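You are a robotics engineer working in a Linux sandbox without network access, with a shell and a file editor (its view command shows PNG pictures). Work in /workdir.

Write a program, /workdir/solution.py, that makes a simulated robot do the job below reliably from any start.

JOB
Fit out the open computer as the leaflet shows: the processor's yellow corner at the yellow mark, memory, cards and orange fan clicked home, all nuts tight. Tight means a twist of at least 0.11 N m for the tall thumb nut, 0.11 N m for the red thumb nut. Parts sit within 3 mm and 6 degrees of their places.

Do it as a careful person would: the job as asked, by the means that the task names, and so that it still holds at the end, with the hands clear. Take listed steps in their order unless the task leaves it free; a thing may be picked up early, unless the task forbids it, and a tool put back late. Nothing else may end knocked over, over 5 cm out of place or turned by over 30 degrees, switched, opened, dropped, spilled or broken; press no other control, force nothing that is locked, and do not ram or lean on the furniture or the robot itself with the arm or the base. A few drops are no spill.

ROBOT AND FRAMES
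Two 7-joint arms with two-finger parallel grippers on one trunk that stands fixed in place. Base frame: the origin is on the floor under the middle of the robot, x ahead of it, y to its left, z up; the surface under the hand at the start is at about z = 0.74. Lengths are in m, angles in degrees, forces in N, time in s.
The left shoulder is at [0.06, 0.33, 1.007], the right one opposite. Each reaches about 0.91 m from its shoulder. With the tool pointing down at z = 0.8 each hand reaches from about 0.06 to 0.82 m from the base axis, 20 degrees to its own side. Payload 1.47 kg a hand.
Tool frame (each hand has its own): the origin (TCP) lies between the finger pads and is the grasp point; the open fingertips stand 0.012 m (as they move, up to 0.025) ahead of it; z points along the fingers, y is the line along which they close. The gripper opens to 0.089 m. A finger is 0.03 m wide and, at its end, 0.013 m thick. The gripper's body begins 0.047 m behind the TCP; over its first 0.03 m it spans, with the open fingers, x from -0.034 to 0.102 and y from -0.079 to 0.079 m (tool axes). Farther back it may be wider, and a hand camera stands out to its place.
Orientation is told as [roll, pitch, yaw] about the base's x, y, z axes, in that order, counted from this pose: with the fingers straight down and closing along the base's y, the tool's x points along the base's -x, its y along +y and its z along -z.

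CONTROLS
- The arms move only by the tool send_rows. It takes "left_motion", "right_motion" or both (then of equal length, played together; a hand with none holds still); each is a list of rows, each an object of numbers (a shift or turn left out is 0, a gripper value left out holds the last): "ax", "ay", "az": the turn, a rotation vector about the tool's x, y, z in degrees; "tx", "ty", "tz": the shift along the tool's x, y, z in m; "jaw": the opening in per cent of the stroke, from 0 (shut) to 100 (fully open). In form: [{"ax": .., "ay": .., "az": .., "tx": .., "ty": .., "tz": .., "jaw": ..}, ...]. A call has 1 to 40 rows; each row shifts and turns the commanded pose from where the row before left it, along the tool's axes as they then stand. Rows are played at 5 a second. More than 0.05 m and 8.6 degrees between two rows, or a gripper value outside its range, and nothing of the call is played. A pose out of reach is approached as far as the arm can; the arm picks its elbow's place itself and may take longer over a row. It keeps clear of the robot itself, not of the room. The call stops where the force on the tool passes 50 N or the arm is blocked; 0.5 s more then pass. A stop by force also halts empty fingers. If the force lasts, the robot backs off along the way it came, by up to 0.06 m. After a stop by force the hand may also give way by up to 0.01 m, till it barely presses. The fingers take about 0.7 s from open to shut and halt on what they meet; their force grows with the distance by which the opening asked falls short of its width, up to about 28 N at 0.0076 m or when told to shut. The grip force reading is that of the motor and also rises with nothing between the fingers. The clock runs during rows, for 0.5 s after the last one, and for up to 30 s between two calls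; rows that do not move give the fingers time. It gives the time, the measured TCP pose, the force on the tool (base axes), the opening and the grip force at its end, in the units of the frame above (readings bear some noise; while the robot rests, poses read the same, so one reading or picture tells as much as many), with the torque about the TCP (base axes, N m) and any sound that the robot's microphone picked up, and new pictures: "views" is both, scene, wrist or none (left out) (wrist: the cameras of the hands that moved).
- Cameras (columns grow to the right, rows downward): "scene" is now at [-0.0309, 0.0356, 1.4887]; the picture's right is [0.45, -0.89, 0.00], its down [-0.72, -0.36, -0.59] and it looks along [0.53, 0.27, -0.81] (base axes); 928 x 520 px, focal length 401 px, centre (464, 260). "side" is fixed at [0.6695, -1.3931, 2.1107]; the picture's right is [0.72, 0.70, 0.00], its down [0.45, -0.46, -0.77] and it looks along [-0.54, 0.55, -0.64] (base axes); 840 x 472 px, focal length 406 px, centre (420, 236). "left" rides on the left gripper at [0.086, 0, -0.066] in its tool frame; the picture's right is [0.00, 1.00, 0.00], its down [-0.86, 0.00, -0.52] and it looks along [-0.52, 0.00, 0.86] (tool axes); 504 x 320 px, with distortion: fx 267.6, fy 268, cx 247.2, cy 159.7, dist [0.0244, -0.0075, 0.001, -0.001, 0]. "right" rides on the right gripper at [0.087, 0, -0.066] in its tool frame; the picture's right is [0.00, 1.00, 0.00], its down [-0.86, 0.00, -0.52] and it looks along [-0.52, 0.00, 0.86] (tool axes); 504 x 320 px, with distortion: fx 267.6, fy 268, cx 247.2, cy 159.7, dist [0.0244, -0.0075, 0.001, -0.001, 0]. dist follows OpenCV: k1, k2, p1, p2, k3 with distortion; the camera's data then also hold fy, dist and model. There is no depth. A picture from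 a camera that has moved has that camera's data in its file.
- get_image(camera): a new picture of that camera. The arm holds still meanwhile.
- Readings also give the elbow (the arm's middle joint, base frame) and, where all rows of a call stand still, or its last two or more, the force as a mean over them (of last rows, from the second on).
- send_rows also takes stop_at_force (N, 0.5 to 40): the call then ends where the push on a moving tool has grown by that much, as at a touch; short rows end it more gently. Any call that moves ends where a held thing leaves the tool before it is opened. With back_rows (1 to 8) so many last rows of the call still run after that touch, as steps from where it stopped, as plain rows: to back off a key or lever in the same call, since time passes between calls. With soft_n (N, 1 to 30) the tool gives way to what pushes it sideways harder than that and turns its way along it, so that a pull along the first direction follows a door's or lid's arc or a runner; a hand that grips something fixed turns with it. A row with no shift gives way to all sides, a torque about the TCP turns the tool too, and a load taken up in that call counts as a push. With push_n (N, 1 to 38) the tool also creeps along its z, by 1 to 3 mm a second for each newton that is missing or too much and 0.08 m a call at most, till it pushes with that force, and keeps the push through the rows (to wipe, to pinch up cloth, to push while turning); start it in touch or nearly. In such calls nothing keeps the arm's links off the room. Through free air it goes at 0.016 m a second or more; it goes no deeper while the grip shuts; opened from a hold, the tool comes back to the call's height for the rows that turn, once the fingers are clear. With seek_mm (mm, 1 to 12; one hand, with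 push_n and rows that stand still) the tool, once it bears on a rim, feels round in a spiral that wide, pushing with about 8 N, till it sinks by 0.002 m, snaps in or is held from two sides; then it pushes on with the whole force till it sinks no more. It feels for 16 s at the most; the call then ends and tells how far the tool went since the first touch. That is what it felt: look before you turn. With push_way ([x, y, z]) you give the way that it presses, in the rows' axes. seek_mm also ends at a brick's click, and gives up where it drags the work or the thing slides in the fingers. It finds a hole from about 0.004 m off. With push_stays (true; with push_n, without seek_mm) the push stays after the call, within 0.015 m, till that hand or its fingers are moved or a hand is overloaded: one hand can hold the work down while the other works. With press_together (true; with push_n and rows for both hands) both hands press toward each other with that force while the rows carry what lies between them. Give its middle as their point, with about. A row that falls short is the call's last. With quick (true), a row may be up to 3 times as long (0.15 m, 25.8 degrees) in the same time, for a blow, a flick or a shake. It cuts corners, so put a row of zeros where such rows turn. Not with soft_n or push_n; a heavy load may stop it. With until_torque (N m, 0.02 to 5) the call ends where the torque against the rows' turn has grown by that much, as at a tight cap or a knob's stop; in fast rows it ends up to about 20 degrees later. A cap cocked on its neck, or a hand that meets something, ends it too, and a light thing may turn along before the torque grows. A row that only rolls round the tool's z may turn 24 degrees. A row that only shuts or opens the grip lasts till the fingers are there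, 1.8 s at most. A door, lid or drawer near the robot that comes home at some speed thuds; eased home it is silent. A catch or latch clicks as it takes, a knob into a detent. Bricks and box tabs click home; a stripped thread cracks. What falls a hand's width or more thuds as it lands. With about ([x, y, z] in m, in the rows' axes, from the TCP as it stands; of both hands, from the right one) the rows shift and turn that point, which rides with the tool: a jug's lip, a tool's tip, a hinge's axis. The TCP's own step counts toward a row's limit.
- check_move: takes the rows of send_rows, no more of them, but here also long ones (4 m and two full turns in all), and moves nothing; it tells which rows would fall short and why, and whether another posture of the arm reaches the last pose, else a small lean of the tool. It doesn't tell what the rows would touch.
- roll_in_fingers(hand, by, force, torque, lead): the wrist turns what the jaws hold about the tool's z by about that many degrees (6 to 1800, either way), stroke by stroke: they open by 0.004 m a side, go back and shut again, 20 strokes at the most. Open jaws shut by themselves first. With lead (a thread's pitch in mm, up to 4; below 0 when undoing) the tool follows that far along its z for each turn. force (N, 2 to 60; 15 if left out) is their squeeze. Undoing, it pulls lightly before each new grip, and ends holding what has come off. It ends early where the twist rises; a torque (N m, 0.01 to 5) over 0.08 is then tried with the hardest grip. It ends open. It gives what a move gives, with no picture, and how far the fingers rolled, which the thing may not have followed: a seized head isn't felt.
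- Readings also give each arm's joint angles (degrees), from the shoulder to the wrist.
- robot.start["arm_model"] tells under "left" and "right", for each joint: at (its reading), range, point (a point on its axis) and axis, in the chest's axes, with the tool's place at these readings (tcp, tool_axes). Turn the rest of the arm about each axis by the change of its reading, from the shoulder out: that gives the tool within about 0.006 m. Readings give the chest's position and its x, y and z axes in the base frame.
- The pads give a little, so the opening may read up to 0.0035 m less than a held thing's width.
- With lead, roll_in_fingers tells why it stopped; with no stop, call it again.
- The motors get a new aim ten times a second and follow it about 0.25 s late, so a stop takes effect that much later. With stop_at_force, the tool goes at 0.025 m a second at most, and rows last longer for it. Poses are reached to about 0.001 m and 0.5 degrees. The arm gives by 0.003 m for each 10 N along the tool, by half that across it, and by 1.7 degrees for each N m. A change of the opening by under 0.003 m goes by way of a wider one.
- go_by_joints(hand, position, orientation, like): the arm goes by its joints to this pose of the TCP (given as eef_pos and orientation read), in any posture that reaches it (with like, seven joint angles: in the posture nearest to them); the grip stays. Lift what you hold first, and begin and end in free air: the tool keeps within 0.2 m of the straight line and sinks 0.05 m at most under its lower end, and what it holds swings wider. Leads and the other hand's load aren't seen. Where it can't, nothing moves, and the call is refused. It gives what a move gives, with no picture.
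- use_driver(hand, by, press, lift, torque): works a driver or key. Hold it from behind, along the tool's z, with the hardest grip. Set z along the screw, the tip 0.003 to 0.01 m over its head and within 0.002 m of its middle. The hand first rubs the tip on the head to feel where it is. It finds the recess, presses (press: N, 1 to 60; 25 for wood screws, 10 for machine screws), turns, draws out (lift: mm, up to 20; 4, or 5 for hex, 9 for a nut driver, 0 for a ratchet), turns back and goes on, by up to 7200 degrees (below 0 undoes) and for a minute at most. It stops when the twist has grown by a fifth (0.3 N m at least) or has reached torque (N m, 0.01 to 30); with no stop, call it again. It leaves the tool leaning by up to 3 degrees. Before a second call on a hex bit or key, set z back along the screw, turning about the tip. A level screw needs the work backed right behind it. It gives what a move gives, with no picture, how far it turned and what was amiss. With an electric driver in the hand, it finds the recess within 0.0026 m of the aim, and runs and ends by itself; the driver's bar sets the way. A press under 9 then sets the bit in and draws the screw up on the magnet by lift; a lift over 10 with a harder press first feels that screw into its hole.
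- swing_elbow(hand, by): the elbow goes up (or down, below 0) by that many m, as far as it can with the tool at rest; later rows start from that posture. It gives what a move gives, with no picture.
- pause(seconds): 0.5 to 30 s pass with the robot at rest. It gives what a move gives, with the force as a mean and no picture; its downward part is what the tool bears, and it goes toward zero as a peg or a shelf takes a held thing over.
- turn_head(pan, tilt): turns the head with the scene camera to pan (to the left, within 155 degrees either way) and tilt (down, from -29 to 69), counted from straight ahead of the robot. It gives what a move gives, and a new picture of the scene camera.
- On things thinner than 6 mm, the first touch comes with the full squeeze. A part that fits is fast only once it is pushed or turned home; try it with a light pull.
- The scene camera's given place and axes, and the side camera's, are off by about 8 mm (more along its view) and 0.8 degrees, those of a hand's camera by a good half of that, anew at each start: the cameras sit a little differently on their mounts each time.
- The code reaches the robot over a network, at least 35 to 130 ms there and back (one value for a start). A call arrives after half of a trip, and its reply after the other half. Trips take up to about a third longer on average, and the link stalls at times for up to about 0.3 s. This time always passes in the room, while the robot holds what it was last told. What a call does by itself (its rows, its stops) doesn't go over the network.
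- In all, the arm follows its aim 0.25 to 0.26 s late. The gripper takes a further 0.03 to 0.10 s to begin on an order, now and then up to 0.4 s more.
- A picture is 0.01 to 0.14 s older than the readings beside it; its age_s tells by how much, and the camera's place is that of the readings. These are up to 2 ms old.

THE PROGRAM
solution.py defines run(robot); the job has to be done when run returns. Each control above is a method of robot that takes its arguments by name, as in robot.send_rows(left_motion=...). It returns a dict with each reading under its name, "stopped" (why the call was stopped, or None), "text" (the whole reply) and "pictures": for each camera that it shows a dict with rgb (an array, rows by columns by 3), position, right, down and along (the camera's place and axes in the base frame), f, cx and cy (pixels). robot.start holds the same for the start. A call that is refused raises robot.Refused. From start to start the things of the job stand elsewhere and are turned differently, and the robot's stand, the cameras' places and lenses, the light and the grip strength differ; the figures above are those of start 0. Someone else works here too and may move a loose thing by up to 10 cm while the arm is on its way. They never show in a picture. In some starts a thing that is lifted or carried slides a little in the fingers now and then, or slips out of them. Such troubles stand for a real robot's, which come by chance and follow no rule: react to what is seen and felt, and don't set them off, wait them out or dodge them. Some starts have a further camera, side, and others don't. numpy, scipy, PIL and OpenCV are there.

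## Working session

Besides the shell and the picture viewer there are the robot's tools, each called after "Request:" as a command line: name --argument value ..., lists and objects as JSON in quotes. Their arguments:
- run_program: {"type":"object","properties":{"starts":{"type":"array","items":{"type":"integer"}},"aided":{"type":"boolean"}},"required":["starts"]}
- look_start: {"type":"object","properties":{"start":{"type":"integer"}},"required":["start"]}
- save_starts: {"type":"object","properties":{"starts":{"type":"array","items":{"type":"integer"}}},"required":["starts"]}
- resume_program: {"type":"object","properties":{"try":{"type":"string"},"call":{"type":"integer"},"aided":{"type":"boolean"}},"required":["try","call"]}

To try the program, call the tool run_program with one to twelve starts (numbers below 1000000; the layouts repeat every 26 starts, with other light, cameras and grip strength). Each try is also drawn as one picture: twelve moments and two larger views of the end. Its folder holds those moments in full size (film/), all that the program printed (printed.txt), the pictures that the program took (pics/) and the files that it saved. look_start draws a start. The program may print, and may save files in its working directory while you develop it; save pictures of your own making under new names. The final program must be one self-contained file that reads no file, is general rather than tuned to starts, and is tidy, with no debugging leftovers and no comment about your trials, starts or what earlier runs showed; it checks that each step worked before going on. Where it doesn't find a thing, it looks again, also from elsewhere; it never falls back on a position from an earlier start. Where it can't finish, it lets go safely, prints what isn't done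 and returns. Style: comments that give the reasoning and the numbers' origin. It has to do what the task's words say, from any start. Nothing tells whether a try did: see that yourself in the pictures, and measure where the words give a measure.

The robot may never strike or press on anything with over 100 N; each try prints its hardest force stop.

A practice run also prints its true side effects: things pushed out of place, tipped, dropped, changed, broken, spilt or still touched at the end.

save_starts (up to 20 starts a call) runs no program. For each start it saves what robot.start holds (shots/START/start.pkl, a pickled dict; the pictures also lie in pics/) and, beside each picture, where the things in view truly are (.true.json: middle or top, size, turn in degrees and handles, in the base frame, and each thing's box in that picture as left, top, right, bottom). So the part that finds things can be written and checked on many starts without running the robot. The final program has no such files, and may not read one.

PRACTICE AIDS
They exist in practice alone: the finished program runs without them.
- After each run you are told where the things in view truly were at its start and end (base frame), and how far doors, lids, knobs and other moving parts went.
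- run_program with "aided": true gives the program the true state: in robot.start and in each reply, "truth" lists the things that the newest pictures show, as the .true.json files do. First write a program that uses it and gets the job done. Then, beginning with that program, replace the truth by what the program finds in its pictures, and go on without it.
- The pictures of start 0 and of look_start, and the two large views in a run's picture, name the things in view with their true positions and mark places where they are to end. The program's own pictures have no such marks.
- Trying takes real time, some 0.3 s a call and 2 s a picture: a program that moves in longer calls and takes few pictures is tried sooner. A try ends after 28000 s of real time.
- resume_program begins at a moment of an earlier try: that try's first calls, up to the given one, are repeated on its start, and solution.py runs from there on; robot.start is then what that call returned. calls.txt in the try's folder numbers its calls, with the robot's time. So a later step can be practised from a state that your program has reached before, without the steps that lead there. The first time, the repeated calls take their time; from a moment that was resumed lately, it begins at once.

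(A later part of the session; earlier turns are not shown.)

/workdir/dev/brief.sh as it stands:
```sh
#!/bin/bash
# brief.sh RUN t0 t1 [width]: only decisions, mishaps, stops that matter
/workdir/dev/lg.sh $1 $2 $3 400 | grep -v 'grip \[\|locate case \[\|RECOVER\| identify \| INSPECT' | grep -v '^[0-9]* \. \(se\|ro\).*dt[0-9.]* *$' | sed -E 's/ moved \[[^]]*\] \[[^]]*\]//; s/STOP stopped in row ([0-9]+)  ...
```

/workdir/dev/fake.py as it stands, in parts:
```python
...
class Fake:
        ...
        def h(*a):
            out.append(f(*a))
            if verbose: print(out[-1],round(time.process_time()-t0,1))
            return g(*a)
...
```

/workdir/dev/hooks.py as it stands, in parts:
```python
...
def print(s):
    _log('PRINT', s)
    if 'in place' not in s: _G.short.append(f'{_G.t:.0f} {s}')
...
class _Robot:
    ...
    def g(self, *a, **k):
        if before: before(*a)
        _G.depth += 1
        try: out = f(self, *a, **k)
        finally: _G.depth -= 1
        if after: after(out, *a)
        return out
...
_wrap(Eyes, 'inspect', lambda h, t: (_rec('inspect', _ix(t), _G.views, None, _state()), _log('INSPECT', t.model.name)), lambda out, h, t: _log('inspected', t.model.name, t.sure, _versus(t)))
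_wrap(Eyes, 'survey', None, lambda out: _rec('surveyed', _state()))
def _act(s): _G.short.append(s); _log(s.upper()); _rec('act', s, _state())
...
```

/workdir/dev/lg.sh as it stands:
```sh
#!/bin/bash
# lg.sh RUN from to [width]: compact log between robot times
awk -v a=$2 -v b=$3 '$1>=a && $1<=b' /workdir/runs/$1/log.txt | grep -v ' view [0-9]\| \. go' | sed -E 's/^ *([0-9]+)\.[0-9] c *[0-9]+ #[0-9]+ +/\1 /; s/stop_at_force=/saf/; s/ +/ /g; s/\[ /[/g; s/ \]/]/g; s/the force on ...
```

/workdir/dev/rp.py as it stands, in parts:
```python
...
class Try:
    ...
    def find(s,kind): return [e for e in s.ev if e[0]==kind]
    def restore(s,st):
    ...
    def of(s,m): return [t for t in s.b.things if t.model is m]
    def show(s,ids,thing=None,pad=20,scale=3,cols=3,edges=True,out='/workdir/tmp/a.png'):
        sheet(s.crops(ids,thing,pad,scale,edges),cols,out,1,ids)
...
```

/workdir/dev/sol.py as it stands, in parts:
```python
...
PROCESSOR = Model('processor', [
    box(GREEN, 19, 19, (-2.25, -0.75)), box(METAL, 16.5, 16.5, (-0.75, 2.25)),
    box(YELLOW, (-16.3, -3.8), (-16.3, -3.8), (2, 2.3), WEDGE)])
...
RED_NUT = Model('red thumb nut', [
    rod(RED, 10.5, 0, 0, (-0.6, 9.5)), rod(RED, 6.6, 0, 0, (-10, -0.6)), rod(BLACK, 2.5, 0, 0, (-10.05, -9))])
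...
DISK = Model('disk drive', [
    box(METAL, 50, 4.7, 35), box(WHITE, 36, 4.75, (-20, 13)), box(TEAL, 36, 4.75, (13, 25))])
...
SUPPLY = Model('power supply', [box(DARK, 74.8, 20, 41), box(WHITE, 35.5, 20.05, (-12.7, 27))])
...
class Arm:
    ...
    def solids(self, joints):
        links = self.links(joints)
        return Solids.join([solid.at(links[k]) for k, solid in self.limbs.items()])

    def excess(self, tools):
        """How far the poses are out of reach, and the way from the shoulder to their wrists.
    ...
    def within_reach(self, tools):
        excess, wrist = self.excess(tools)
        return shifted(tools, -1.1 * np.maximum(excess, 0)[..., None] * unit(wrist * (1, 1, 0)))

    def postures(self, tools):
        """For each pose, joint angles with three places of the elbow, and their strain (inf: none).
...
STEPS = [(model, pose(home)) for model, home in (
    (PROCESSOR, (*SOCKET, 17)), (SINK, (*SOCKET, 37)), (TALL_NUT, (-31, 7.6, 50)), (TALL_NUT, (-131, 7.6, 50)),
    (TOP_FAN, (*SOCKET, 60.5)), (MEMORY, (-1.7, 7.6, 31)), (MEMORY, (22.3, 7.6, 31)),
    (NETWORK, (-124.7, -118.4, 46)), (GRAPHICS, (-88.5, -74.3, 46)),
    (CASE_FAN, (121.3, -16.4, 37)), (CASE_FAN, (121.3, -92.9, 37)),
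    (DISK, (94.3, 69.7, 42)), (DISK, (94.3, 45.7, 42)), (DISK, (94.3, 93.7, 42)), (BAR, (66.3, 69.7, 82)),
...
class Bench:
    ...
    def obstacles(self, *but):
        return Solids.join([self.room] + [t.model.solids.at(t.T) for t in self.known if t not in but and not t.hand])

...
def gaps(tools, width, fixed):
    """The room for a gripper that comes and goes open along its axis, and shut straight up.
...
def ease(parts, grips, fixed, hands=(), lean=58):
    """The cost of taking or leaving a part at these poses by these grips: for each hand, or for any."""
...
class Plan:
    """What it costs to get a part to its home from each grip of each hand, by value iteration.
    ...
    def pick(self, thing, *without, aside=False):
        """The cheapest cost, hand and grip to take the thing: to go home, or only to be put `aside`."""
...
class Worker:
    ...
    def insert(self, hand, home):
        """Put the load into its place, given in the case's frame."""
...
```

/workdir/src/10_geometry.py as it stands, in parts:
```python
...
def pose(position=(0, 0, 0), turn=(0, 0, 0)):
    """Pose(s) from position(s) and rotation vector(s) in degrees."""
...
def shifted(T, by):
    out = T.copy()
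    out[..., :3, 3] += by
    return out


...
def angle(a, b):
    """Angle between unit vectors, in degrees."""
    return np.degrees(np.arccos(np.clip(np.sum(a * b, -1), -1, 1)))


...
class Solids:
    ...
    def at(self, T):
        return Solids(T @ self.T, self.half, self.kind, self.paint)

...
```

```bash
cd /workdir && dev/brief.sh 019_start299 165 3200 170 | grep -v ' search \| locate \|is_home True\|row[0-9]*: touch' | awk '{k=$0; sub(/^[0-9]+ /,"",k); sub(/(err|->).*/,"",k); c[k]++; if (c[k]<=2 || k ~ /=====/) print}' | head -80
```

```text
186 PRINT processor: the processor is nowhere to be seen
282 inspected processor False err [1. -1.2 0.2] yaw -134/-134 tilt 0/0
328 inspected processor True err [-1.5 1. 2.5] yaw -134/-134 tilt 8/0
328 PRINT processor: there is no way to grip the processor
340 inspected processor True err [-0.9 -0.6 0.2] yaw -134/-134 tilt 0/0
340 PRINT processor: there is no way to grip the processor
493 PRINT FAIL the processor could not be put in
493 PRINT processor: in place
493 ===== heat sink
493 HEAT:L0
512 I1
532 is_home False [-0.3 0.6 -4.4] 0.401394896909205
538 inspected heat sink True err [0. -1.2 0.6] yaw -90/90 tilt 0/0
538 is_home False [0.5 1.3 -4.4] 0.3127228199360454
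538 PRESS
557 inspected heat sink True err [-0.8 0.4 0.6] yaw 89/90 tilt 1/0
557 is_home False [-1.1 0.5 -4.4] 1.4102640110893612
557 PRESS
577 is_home False [0.9 0.6 -3.6] 1.0990717697144243
577 HEAT:L1
594 I1
616 is_home False [0.4 0.5 -3.8] 3.495019110560141
624 is_home False [-0.1 0.2 -3.3] 0.5216212897848941
645 is_home False [-0.5 0.2 -4.1] 0.21072568202639724
665 is_home False [0.3 0.9 -3.6] 0.6580410330827137
665 HEAT:L0
683 I0
701 is_home False [0.7 0.1 -3.8] 1.970362875752436
708 is_home False [0.3 0.5 -5.2] 0.47404059789968306
730 is_home False [-0.7 -0.2 -5.4] 0.2111897373340902
751 is_home False [-0.5 1. -4.7] 0.27550213084357916
768 I8
785 is_home False [-0. 0.2 -3.7] 2.1573597074986535
792 is_home False [0. 0.9 -5.] 0.21900979912009594
813 is_home False [-1.1 2.1 -5.3] 0.011366926707683106
832 is_home False [-0.4 0.9 -6.6] 0.21347413760452272
851 I0
869 is_home False [-0.6 0.6 -3.5] 4.243641584702255
869 PRINT FAIL the heat sink could not be put in
869 PRINT heat sink: in place
869 ===== tall thumb nut
879 inspected tall thumb nut True err [-0.6 -0. 1.5] yaw 26/-90 tilt 0/0
879 TALL:L15
895 V14
922 TALL:L0
966 S
1033 . ro l by=900 torque=0.16 -> [437.7 270.2 826.6] [0.1 -0.6 169.6] F [1.1 -0.5 0.1] w27.7 dt57.0 fingers rolled: 900.0 | strokes: 7
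1092 . ro l by=900 torque=0.16 -> [436.8 270.9 826.5] [0.2 -0.3 169.4] F [1.2 -0.4 -0.5] w27.7 dt57.6 fingers rolled: 900.0 | strokes: 7
1096 PRINT tall thumb nut: in place
1096 ===== tall thumb nut
1108 inspected tall thumb nut True err [-1. -0.2 1.7] yaw -59/-33 tilt 0/0
1108 TALL:L30
1128 V31
1148 TALL:L0
1162 . se l 13 [-0.1 -0.3 -122.6] saf16 -> [534.6 23.6 827.8] [0. -0.1 149.9] F [-0.9 -0.5 0.8] w0.2 dt2.0 row4: the held thing left the tool; the commanded pose is now t
1162 PRINT tall thumb nut: the tall thumb nut slipped out of the fingers
1177 inspected tall thumb nut False err [-1.7 -0. 0.5] yaw -98/-3 tilt 0/0
1228 S
1437 PRINT tall thumb nut: in place
1437 ===== orange fan
1445 inspected orange fan True err [-0.3 -0.2 0.5] yaw 165/-15 tilt 0/0
1445 ORAN:L0
1467 I2
1482 . se l 8 [0. 0. 0.] soft_n=2 push_n=15 -> [436.3 320.1 812.] [0.3 -0.2 -90.7] F [-3.3 0.2 15.] w59.9 dt2.2 heard: snap
1487 is_home False [0.2 0.4 -3.9] 3.28462876670362
1495 inspected orange fan True err [-1.6 -0.6 -1.3] yaw 180/180 tilt 2/0
1495 is_home False [0.4 -0.1 -5.8] 1.7314283694019525
1516 is_home False [-0.1 1.5 -5.6] 2.5108898730882396
1537 is_home False [0.3 1.9 -4.4] 2.240491936131313
1545 is_home False [0.3 1.9 -4.4] 2.240491936131313
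1565 is_home False [0.3 0.5 -4.1] 0.03873796541103369
1587 is_home False [-1. 1.2 -5.2] 0.5488779169982506
1587 ORAN:L0
1606 . se l 8 [0.3 -0. -77.] saf16 -> [436.9 320.9 887.9] [0.1 0.1 89.3] F [-0.2 0. -0.6] w60.2 dt3.6 heard: pop
1621 . se l 8 [0. 0. 0.] soft_n=2 push_n=15 -> [436.3 318.5 810.8] [0.2 -0.1 -90.1] F [-1.9 0.5 15.6] w60.2 dt2.2 heard: snap
1627 is_home False [-0.1 -0.1 -3.5] 3.9394864996478063
1635 is_home False [0.3 -0.3 -4.2] 0.30975712543487793
1658 is_home False [0.1 0.8 -5.8] 1.5541272490566054
1680 is_home False [-0.3 1.3 -5.9] 0.3288104540998089
1699 . se l 8 [0.3 0. -79.8] saf16 -> [437.1 318.7 891.5] [-0.1 0. 89.7] F [-0.9 0.5 -0.7] w60.2 dt3.7 heard: pop
```

```bash
cd /workdir && cat > tmp/q.py <<'E'
import sys; sys.path.insert(0,'dev')
from rp import *
t=Try('019_start299'); e=t.find('inspect')
for x in e[:4]: print(x[1],x[2],x[4]['t'],x[4]['things'][x[1]][0],x[4]['things'][x[1]][1] is not None)
x=[x for x in e if x[4]['things'][x[1]][1] is not None][1]; t.restore(x[4]); print(t.b.x,t.b.y,t.of(PROCESSOR)[0].T)
t.show([x[2],x[2]+1,x[2]+2],None,scale=1,cols=3,edges=False)
E
python tmp/q.py
```

```text
18 30 127.6 processor False
18 48 186.1 processor False
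18 66 282.5 processor True
18 69 328.1 processor True
[234. 834.] [-178.  766.] [[  -0.69    0.72    0.1   675.5 ]
 [  -0.72   -0.69   -0.08 -121.98]
 [   0.01   -0.13    0.99  744.48]
 [   0.      0.      0.      1.  ]]
```

View /workdir/tmp/a.png

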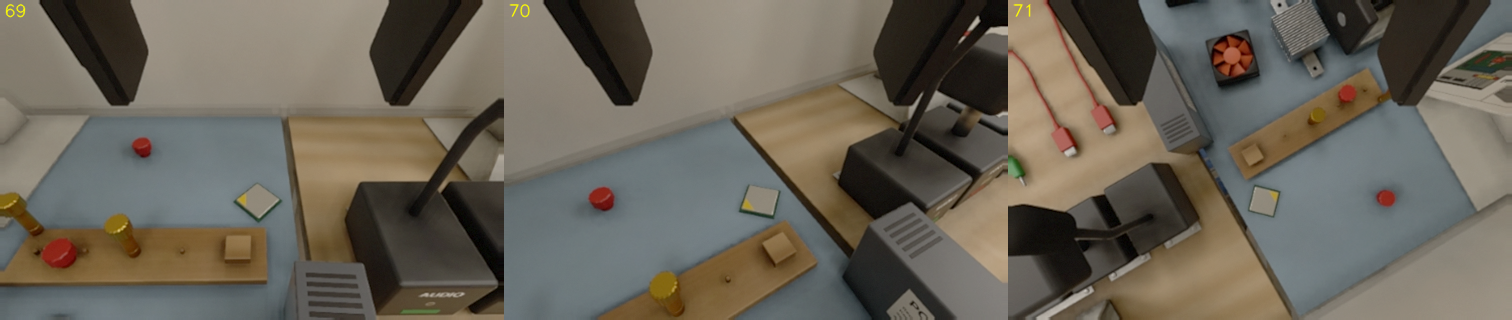

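```bash
cd /workdir && dev/brief.sh 019_start299 1700 3200 190 | grep -v ' search ' | awk '/===== disk/{n++} n>=2' | head -70
```

```text
2208 ===== disk drive
2208 DISK:L0
2213 locate disk drive [377] met [0.76] err [-0.5 0.2 0.3] yaw -84/-84 tilt 0/0
2215 locate disk drive [377, 378] met [0.86] err [0.1 0.4 0.3] yaw -84/-84 tilt 0/0
2226 locate disk drive held [379] met [0.67] err [-0.8 1.8 3.8] yaw -84/-84 tilt 1/0 BAD
2226 I1
2228 locate disk drive held [380] met [0.86] err [-0.1 -1.1 0.4] yaw -90/-90 tilt 0/1
2233 locate disk drive held [381] met [0.73] err [-1.5 -0.2 0.4] yaw -90/-90 tilt 0/1
2245 locate disk drive [382, 383] met [0.88] err [-0.8 -0.6 -0.9] yaw -91/-91 tilt 0/0
2245 is_home True [0.5 0. -0.9] 0.5626992532132583
2245 PRINT disk drive: in place
2245 ===== disk drive
2245 PRINT disk drive: there is no way to grip the disk drive
2264 inspected disk drive True err [-0. -1. -0.7] yaw 96/-84 tilt 0/0
2264 PRINT disk drive: there is no way to grip the disk drive
2272 inspected disk drive True err [0.9 -1.5 -0.6] yaw 96/-84 tilt 0/0
2272 PRINT disk drive: there is no way to grip the disk drive
2281 inspected disk drive True err [0.4 0.2 -0.1] yaw 96/-84 tilt 0/0
2281 PRINT disk drive: there is no way to grip the disk drive
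2290 inspected disk drive True err [-0.3 -0.7 -0.1] yaw -84/-84 tilt 0/0
2290 PRINT disk drive: there is no way to grip the disk drive
2298 inspected disk drive True err [-0.5 -0.6 0.7] yaw -85/-84 tilt 2/0
2298 PRINT disk drive: there is no way to grip the disk drive
2307 inspected disk drive True err [0.5 -0.5 -0.9] yaw -84/-84 tilt 0/0
2307 PRINT disk drive: there is no way to grip the disk drive
2315 inspected disk drive True err [-0.8 0.7 4.] yaw -84/-84 tilt 2/0 BAD
2315 PRINT disk drive: there is no way to grip the disk drive
2326 inspected disk drive True err [0.6 -0.8 -1.1] yaw -84/-84 tilt 0/0
2326 PRINT disk drive: there is no way to grip the disk drive
2335 inspected disk drive True err [-0.2 -0.9 3.3] yaw -84/-84 tilt 2/0 BAD
2335 PRINT disk drive: there is no way to grip the disk drive
2347 inspected disk drive True err [-0.8 0.5 4.3] yaw -84/-84 tilt 3/0 BAD
2347 PRINT disk drive: there is no way to grip the disk drive
2357 inspected disk drive True err [2. 1.9 -1.2] yaw -85/-84 tilt 2/0
2357 PRINT disk drive: there is no way to grip the disk drive
2368 inspected disk drive True err [-0.8 -1.2 -0.8] yaw -84/-84 tilt 0/0
2368 PRINT disk drive: there is no way to grip the disk drive
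2376 inspected disk drive True err [0.4 -0.1 -0.8] yaw -84/-84 tilt 0/0
2376 PRINT disk drive: there is no way to grip the disk drive
2385 inspected disk drive True err [-0.5 0. 3.7] yaw -84/-84 tilt 2/0 BAD
2385 PRINT disk drive: there is no way to grip the disk drive
2395 inspected disk drive True err [0.9 0.4 -1.2] yaw -84/-84 tilt 0/0
2395 PRINT FAIL the disk drive could not be put in
2395 PRINT disk drive: in place
2395 ===== clamp bar
2395 CLAM:L0
2400 locate clamp bar [429] met [0.0] err [23.4 -49.3 0.] yaw 178/-108 tilt 0/0 BAD
2400 PRINT clamp bar: the clamp bar is not where it was
2408 inspected clamp bar True err [-0.9 0. 0.] yaw 162/-108 tilt 0/0
2408 CLAM:L0
2412 locate clamp bar [433] met [0.93] err [-2.2 -0.1 0.1] yaw 162/-108 tilt 0/0
2416 locate clamp bar [433, 434] met [0.92] err [-2. -0.5 0.1] yaw 162/-108 tilt 0/0
2427 locate clamp bar held [435] met [0.72] err [-0.3 -0.4 -0.1] yaw 163/-108 tilt 1/0
2427 I1
2431 locate clamp bar held [436] met [0.71] err [-0.3 0.9 0.7] yaw -90/0 tilt 0/0
2433 locate clamp bar held [437] met [0.69] err [0.9 -0.2 -1.] yaw -90/0 tilt 0/0
2436 . se l 15 [-0.2 0.1 23.5] saf4 -> [497.6 172.6 858.] [-0.2 0.6 -0.3] F [0.8 1.2 0.5] w18.2 dt2.3 row9: touch
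2444 . se l 3 [0. 0. 0.] seek_mm=4 push_n=6 -> [498.2 173.8 850.4] [-0.9 1.6 0.2] F [-0.5 -0.1 2.5] w18.2 dt5.7 STOP went: [0.0013, 0.001, -0.009] | stopped in row 3 (left hand): it sank and
2447 locate clamp bar [438, 439] met [0.87] err [-0.4 -1. 0.7] yaw -90/0 tilt 1/0
2447 is_home True [0.1 -0.1 0.7] 0.7184427557075399
2447 PRINT clamp bar: in place
2447 ===== red thumb nut
2462 inspected red thumb nut True at [607.3 40.4 758.7] yaw -140 tilt 0
2462 PRINT red thumb nut: there is no way to grip the red thumb nut
2471 inspected red thumb nut True at [608.1 40.3 759.5] yaw -139 tilt 0
2471 PRINT red thumb nut: there is no way to grip the red thumb nut
2478 inspected red thumb nut True at [607.2 41.3 758.9] yaw -139 tilt 0
2478 PRINT red thumb nut: there is no way to grip the red thumb nut
2487 inspected red thumb nut True at [607.4 40.4 759.7] yaw -139 tilt 0
2487 PRINT red thumb nut: there is no way to grip the red thumb nut
```

```bash
cd /workdir && cat >> dev/rp.py <<'E'
def why(t,thing,home=None):
    """which test rejects the grips"""
    b=t.b; plan=Plan(b,thing.model,dict(STEPS)[thing.model] if home is None else home); g=plan.grips
    tools=thing.T@g['T']; tilt=angle(tools[:,:3,2],-Z)
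    print(thing.model.name,'at',thing.T[:3,3],'grips',len(g),'finite onward',np.isfinite(plan.onward).sum(1),'finite inserts',np.isfinite(plan.inserts).sum(1),'min',plan.inserts.min(1))
    ok=np.flatnonzero(tilt<65); ex=np.array([np.maximum(h.arm.excess(tools)[0],h.arm.excess(shifted(tools,35*Z))[0]) for h in b.hands])
    others=[('room%d'%i,b.room[i:i+1]) for i in range(len(b.room))]+[(o.model.name,o.model.solids.at(o.T)) for o in b.known if o is not thing and not o.hand]
    rows=[]
    for k in ok:
        gs=[(gaps(tools[k:k+1],g['width'][k],s)[0],n) for n,s in others]; rows.append((tilt[k],ex[:,k],min(gs),plan.onward[:,k],g['width'][k]))
    for r in sorted(rows,key=lambda r:r[0]+max(r[1].min(),0)+10*max(-r[2][0],0))[:8]: print('  tilt %.0f'%r[0],'excess',r[1].round(),'gap %.1f'%r[2][0],r[2][1],'onward',r[3].round(1),'w',r[4])
    return plan
E
cat > tmp/q.py <<'E'
import sys; sys.path.insert(0,'dev')
from rp import *
t=Try('019_start299'); e=t.find('inspect')
for tt,m,k in ((345,PROCESSOR,0),(2265,DISK,13),(2470,RED_NUT,15),(3100,SUPPLY,17)):
    x=min(e,key=lambda x:abs(x[4]['t']-tt)); t.restore(x[4]); th=t.b.things[x[1]]; why(t,th,STEPS[k][1])
print([(x.model.name,x.T[:3,3].round()) for x in t.b.known if x.seat is None])
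E
python tmp/q.py
```

```text
processor at [ 676.11 -123.59  742.25] grips 72 finite onward [32 32] finite inserts [2 0] min [0.48  inf]
  tilt 0 excess [ 55. -61.] gap 4.5 room0 onward [6.7 7.7] w 38.0
  tilt 0 excess [ 55. -61.] gap 4.5 room0 onward [6.7 7.7] w 38.0
  tilt 0 excess [ 55. -61.] gap 4.5 room0 onward [0.5 7.7] w 38.0
  tilt 0 excess [ 55. -61.] gap 4.5 room0 onward [0.5 7.7] w 38.0
  tilt 15 excess [ -2. -86.] gap 3.9 room0 onward [13.3 14.3] w 38.0
  tilt 15 excess [ -2. -86.] gap 3.9 room0 onward [13.3 14.3] w 38.0
  tilt 15 excess [65. -5.] gap 2.0 peg board onward [13.3 14.3] w 38.0
  tilt 15 excess [65. -5.] gap 2.0 peg board onward [13.3 14.3] w 38.0
disk drive at [597.97 529.   786.31] grips 744 finite onward [42 42] finite inserts [42 42] min [0.62 0.64]
  tilt 0 excess [-130.  306.] gap 8.0 case onward [inf inf] w 9.5
  tilt 0 excess [-130.  306.] gap 8.0 case onward [inf inf] w 9.5
  tilt 0 excess [-137.  280.] gap 8.0 case onward [inf inf] w 9.5
  tilt 0 excess [-137.  280.] gap 8.0 case onward [inf inf] w 9.5
  tilt 0 excess [-121.  333.] gap 8.0 case onward [inf inf] w 9.5
  tilt 0 excess [-121.  333.] gap 8.0 case onward [inf inf] w 9.5
  tilt 0 excess [-127.  308.] gap 8.0 case onward [1.6 2.8] w 9.5
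  tilt 0 excess [-127.  308.] gap 8.0 case onward [1.6 2.8] w 9.5
red thumb nut at [608.06  40.32 759.49] grips 432 finite onward [96 96] finite inserts [12 12] min [0.   0.03]
  tilt 0 excess [-89. -48.] gap 4.8 case onward [0.8 1.9] w 21.0
  tilt 0 excess [-89. -48.] gap 8.0 case onward [0.8 1.9] w 21.0
  tilt 0 excess [-89. -48.] gap 8.0 case onward [0.8 1.9] w 21.0
  tilt 0 excess [-89. -48.] gap 8.0 case onward [0.8 1.9] w 21.0
  tilt 0 excess [-89. -48.] gap 8.0 case onward [0.8 1.9] w 21.0
  tilt 0 excess [-89. -48.] gap 8.0 case onward [0.8 1.9] w 21.0
  tilt 0 excess [-89. -48.] gap 1.0 case onward [0.8 1.9] w 21.0
  tilt 0 excess [-89. -48.] gap 8.0 case onward [0.8 1.9] w 21.0Traceback (most recent call last):
  File "/workdir/tmp/q.py", line 5, in <module>
    x=min(e,key=lambda x:abs(x[4]['t']-tt)); t.restore(x[4]); th=t.b.things[x[1]]; why(t,th,STEPS[k][1])
                                                                                   ~~~^^^^^^^^^^^^^^^^^^
  File "/workdir/dev/rp.py", line 40, in why
    b=t.b; plan=Plan(b,thing.model,dict(STEPS)[thing.model] if home is None else home); g=plan.grips
                ~~~~^^^^^^^^^^^^^^^^^^^^^^^^^^^^^^^^^^^^^^^^^^^^^^^^^^^^^^^^^^^^^^^^^^
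  File "/workdir/dev/sol.py", line 1556, in __init__
    self.bench, self.model, self.kind, self.home = bench, model, KINDS[model], home
                                                                 ~~~~~^^^^^^^
KeyError: <sol.Model object at 0x7ff5a8b6cec0>
```

```bash
cd /workdir && cat > tmp/q.py <<'E'
import sys; sys.path.insert(0,'dev')
from rp import *
t=Try('019_start299'); e=t.find('inspect')
for tt,m,k in ((345,PROCESSOR,0),(2265,DISK,13),(2470,RED_NUT,15)):
    x=min(e,key=lambda x:abs(x[4]['t']-tt)); t.restore(x[4]); th=t.b.things[x[1]]; b=t.b
    plan=Plan(b,m,STEPS[k][1]); print(plan.pick(th)[0])
    g=plan.grips; tools=th.T@g['T']; ok=np.flatnonzero((angle(tools[:,:3,2],-Z)<2)&np.isfinite(plan.onward.min(0)))[:3]
    print(ease(th.T,g[ok],b.obstacles(th),b.hands), gaps(tools[ok],g['width'][ok[0]],b.obstacles(th)))
    for h in b.hands:
        T=tools[ok]; ends=[h.arm.within_reach(end) for end in (shifted(T,120*Z),T@pose(-150*Z))]
        for E in (T,*ends): q,s=h.arm.postures(E); print(h.name,q[0,0].round(),s[0])
print([(x.model.name,x.T[:3,3].round()) for x in t.b.known if x.seat is None])
E
python tmp/q.py;  dev/brief.sh 019_start299 2700 3200 190 | grep -v ' search ' | awk '/===== power/{n++} n>=1' | head -20
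```

```text
8.109008252644603
[[ inf  inf  inf]
 [0.38 0.38 0.38]] [4.5 4.5 4.5]
left [36. 68.  0. 44. -0. 67. -8.] [inf inf inf]
left [36. 53.  0. 51. -0. 76. -8.] [0.55 0.8  0.8 ]
left [36. 50.  0. 51. -0. 79. -8.] [0.56 0.81 0.81]
right [19. 49.  0. 79. -0. 52. 63.] [0.   0.25 0.25]
right [19. 40.  0. 74. -0. 66. 63.] [0.   0.25 0.25]
right [19. 39.  0. 71. -0. 71. 63.] [0.   0.25 0.25]
1.5508711726023365
[[0.   0.   1.36]
 [ inf  inf  inf]] [8. 8. 8.]
left [ -20.   28.    0.  102.    0.   50. -104.] [0.   0.25 0.25]
left [ -20.   20.    0.   93.   -0.   67. -104.] [0.   0.25 0.25]
left [ -20.   20.    0.   89.   -0.   71. -104.] [0.   0.25 0.25]
right [ 58.  70.   0.  32.  -0.  74. 142.] [inf inf inf]
right [ 58.  41.   0.  61.  -0.  78. 142.] [0.12 0.37 0.37]
right [ 58.  39.   0.  59.  -0.  82. 142.] [0.21 0.46 0.46]
0.8472329539590743
[[inf inf inf]
 [inf inf inf]] [-2.48 -2.48 -2.69]
left [28. 41.  0. 89.  0. 50. 69.] [0.   0.25 0.25]
left [28. 32.  0. 83. -0. 65. 69.] [0.   0.25 0.25]
left [28. 31.  0. 80. -0. 69. 69.] [0.   0.25 0.25]
right [34. 50.  0. 74. -0. 56. -7.] [0.   0.25 0.25]
right [34. 42.  0. 67. -0. 71. -7.] [0.   0.25 0.25]
right [34. 42.  0. 63. -0. 75. -7.] [0.   0.25 0.25]
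[('table', array([0., 0., 0.])), ('case', array([428., 239., 740.])), ('rack', array([474., 517., 740.])), ('peg board', array([615., -20., 740.])), ('leaflet', array([640., 337., 740.])), ('power supply', array([ 496., -157.,  781.])), ('disk drive', array([599., 530., 786.])), ('heat sink', array([438., 319., 774.])), ('orange fan', array([437., 320., 795.])), ('processor', array([ 676., -124.,  742.])), ('red thumb nut', array([608.,  40., 759.])), ('red thumb nut', array([754.,  20., 750.]))]
2773 ===== power supply
2781 inspected power supply True err [-1. -0.6 -0.] yaw -3/-3 tilt 0/0
2781 POWE:L0
2789 locate power supply [519] met [0.71] err [0. -0.7 0.] yaw -3/-3 tilt 0/0
2791 locate power supply [519, 520] met [0.76] err [-0.3 -0.8 0.] yaw -3/-3 tilt 0/0
2802 locate power supply held [521] met [0.3, 0.26, 0.3, 0.56, 0.22, 0.2, 0.33] err [-8.5 1. -1.1] yaw -3/-3 tilt 0/0 BAD
2802 I1
2806 locate power supply held [522] met [0.59] err [0.4 -8.1 -0.7] yaw 90/90 tilt 0/0 BAD
2806 PRINT power supply: the case is not where it was
2815 inspected case True err [-0.7 6.6 -0.] yaw -90/-90 tilt 0/0 BAD
2815 I0
2827 locate power supply held [526] met [0.12, 0.56, 0.56, 0.31, 0.02, 0.09, 0.29] err [0.6 -8.9 0.5] yaw 90/90 tilt 1/0 BAD
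2827 PRINT power supply: the case is not where it was
2837 inspected case True err [0. -0.4 -0.] yaw -90/-90 tilt 0/0
2837 I1
2846 locate power supply held [530] met [0.47, 0.41, 0.38, 0.59, 0.29, 0.18, 0.47] err [-0.3 14.4 1.3] yaw -90/-90 tilt 1/1 BAD
2851 locate power supply held [531] met [0.59] err [0.7 14.5 0.4] yaw -90/-91 tilt 0/1 BAD
2854 . se l 15 [-0.2 0.2 24.5] saf4 -> [530.6 304.9 839.2] [-0.4 0.5 -90.6] F [0.2 -0.7 -5.7] w40.3 dt1.6 row5: touch
2863 . se l 3 [0. 0. 0.] seek_mm=4 push_n=6 -> [530.4 307.2 830.1] [-0.6 -0.8 -90.1] F [1. 0.9 -4.3] w40.3 dt7.7 STOP went: [0.0003, 0.002, -0.0063] | stopped in row 3 (left hand): it sank a
2863 PRINT power supply: the power supply did not go in
```

```bash
cd /workdir && awk '$1<130' runs/019_start299/log.txt | grep search | cut -c24-150 | grep -i 'leaf\|proc\|peg\|rack\|case l'; grep -c 'search' runs/019_start299/log.txt; awk '$1<290' runs/019_start299/log.txt | grep 'search leaf\|search proc' | tail -12 | cut -c1-140; cat > tmp/q.py <<'E'
import sys; sys.path.insert(0,'dev')
from rp import *
t=Try('019_start299'); e=t.find('surveyed')[0]; t.restore(e[1])
t.show([0,1,2,3,4,5,6,7,8,9,10,11],None,scale=1,cols=3,edges=False)
E
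python tmp/q.py
```

```text
search case like 1.32 met 0.33 gap 0 err [-5.  -4.4  0. ] yaw -90/-90 tilt 0/0 BAD
search rack like -0.75 met 0.08 gap -0 at [654.7 -61.  740. ] yaw -97 tilt 0
search peg board like 2.02 met 0.77 gap 0 at [614.9 -20.2 740. ] yaw -90 tilt 0
search leaflet like 1.13 met 0.10 gap -0 at [648.3 326.7 740. ] yaw -2 tilt 0
search processor like 0.53 met 0.13 gap 2 err [-13.7 283.2  14.4] yaw -147/-134 tilt 29/0 BAD
search rack like -0.22 met 0.18 gap 0 at [477.3 517.2 740. ] yaw 6 tilt 0
search leaflet like 1.17 met 0.14 gap -0 at [642.  326.3 740. ] yaw 2 tilt 0
search processor like 0.61 met 0.42 gap -0 err [-18.3 290.8  13.8] yaw 172/-134 tilt 35/0 BAD
search leaflet like 1.12 met 0.11 gap -0 at [646.7 316.7 740. ] yaw 4 tilt 0
search processor like 0.40 met 0.14 gap -0 err [-14.3 278.9  10.1] yaw -110/-134 tilt 31/0 BAD
search rack like 0.76 met 0.23 gap -10 at [474.1 516.7 740. ] yaw 6 tilt 0
73
  79.1 c  67 #57       search leaflet like 1.17 met 0.14 gap -0 at [642.  326.3 740. ] yaw 2 tilt 0
  79.1 c  86 #57       search processor like 0.61 met 0.42 gap -0 err [-18.3 290.8  13.8] yaw 172/-134 tilt 35/0 BAD
  79.1 c  92 #57       search leaflet like 1.12 met 0.11 gap -0 at [646.7 316.7 740. ] yaw 4 tilt 0
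  79.1 c 102 #57       search processor like 0.40 met 0.14 gap -0 err [-14.3 278.9  10.1] yaw -110/-134 tilt 31/0 BAD
 186.1 c 119 #113        search leaflet like 1.49 met 0.12 gap -0 at [643.7 326.5 740. ] yaw 2 tilt 0
 186.1 c 129 #113        search processor like -0.49 met 0.24 gap 0 err [ -9.5 326.6  18.6] yaw -170/-134 tilt 128/0 BAD
 186.1 c 132 #113        search leaflet like 1.48 met 0.11 gap -0 at [644.9 325.4 740. ] yaw 3 tilt 0
 186.1 c 140 #113        search processor like -0.36 met 0.53 gap 30 err [-11.9 341.3  45.3] yaw -99/-134 tilt 124/0 BAD
 186.1 c 143 #113        search leaflet like 1.50 met 0.12 gap -0 at [646.2 334.1 740. ] yaw 2 tilt 0
 186.1 c 150 #113        search processor like -0.11 met 0.42 gap 30 err [-12.5 337.8  45.5] yaw -91/-134 tilt 129/0 BAD
 282.5 c 168 #163        search leaflet like 1.39 met 0.28 gap -0 at [639.6 336.7 740. ] yaw -0 tilt 0
 282.5 c 190 #163        search processor like 1.00 met 0.87 gap -0 err [ 1.  -1.2  0.2] yaw -134/-134 tilt 0/0
```

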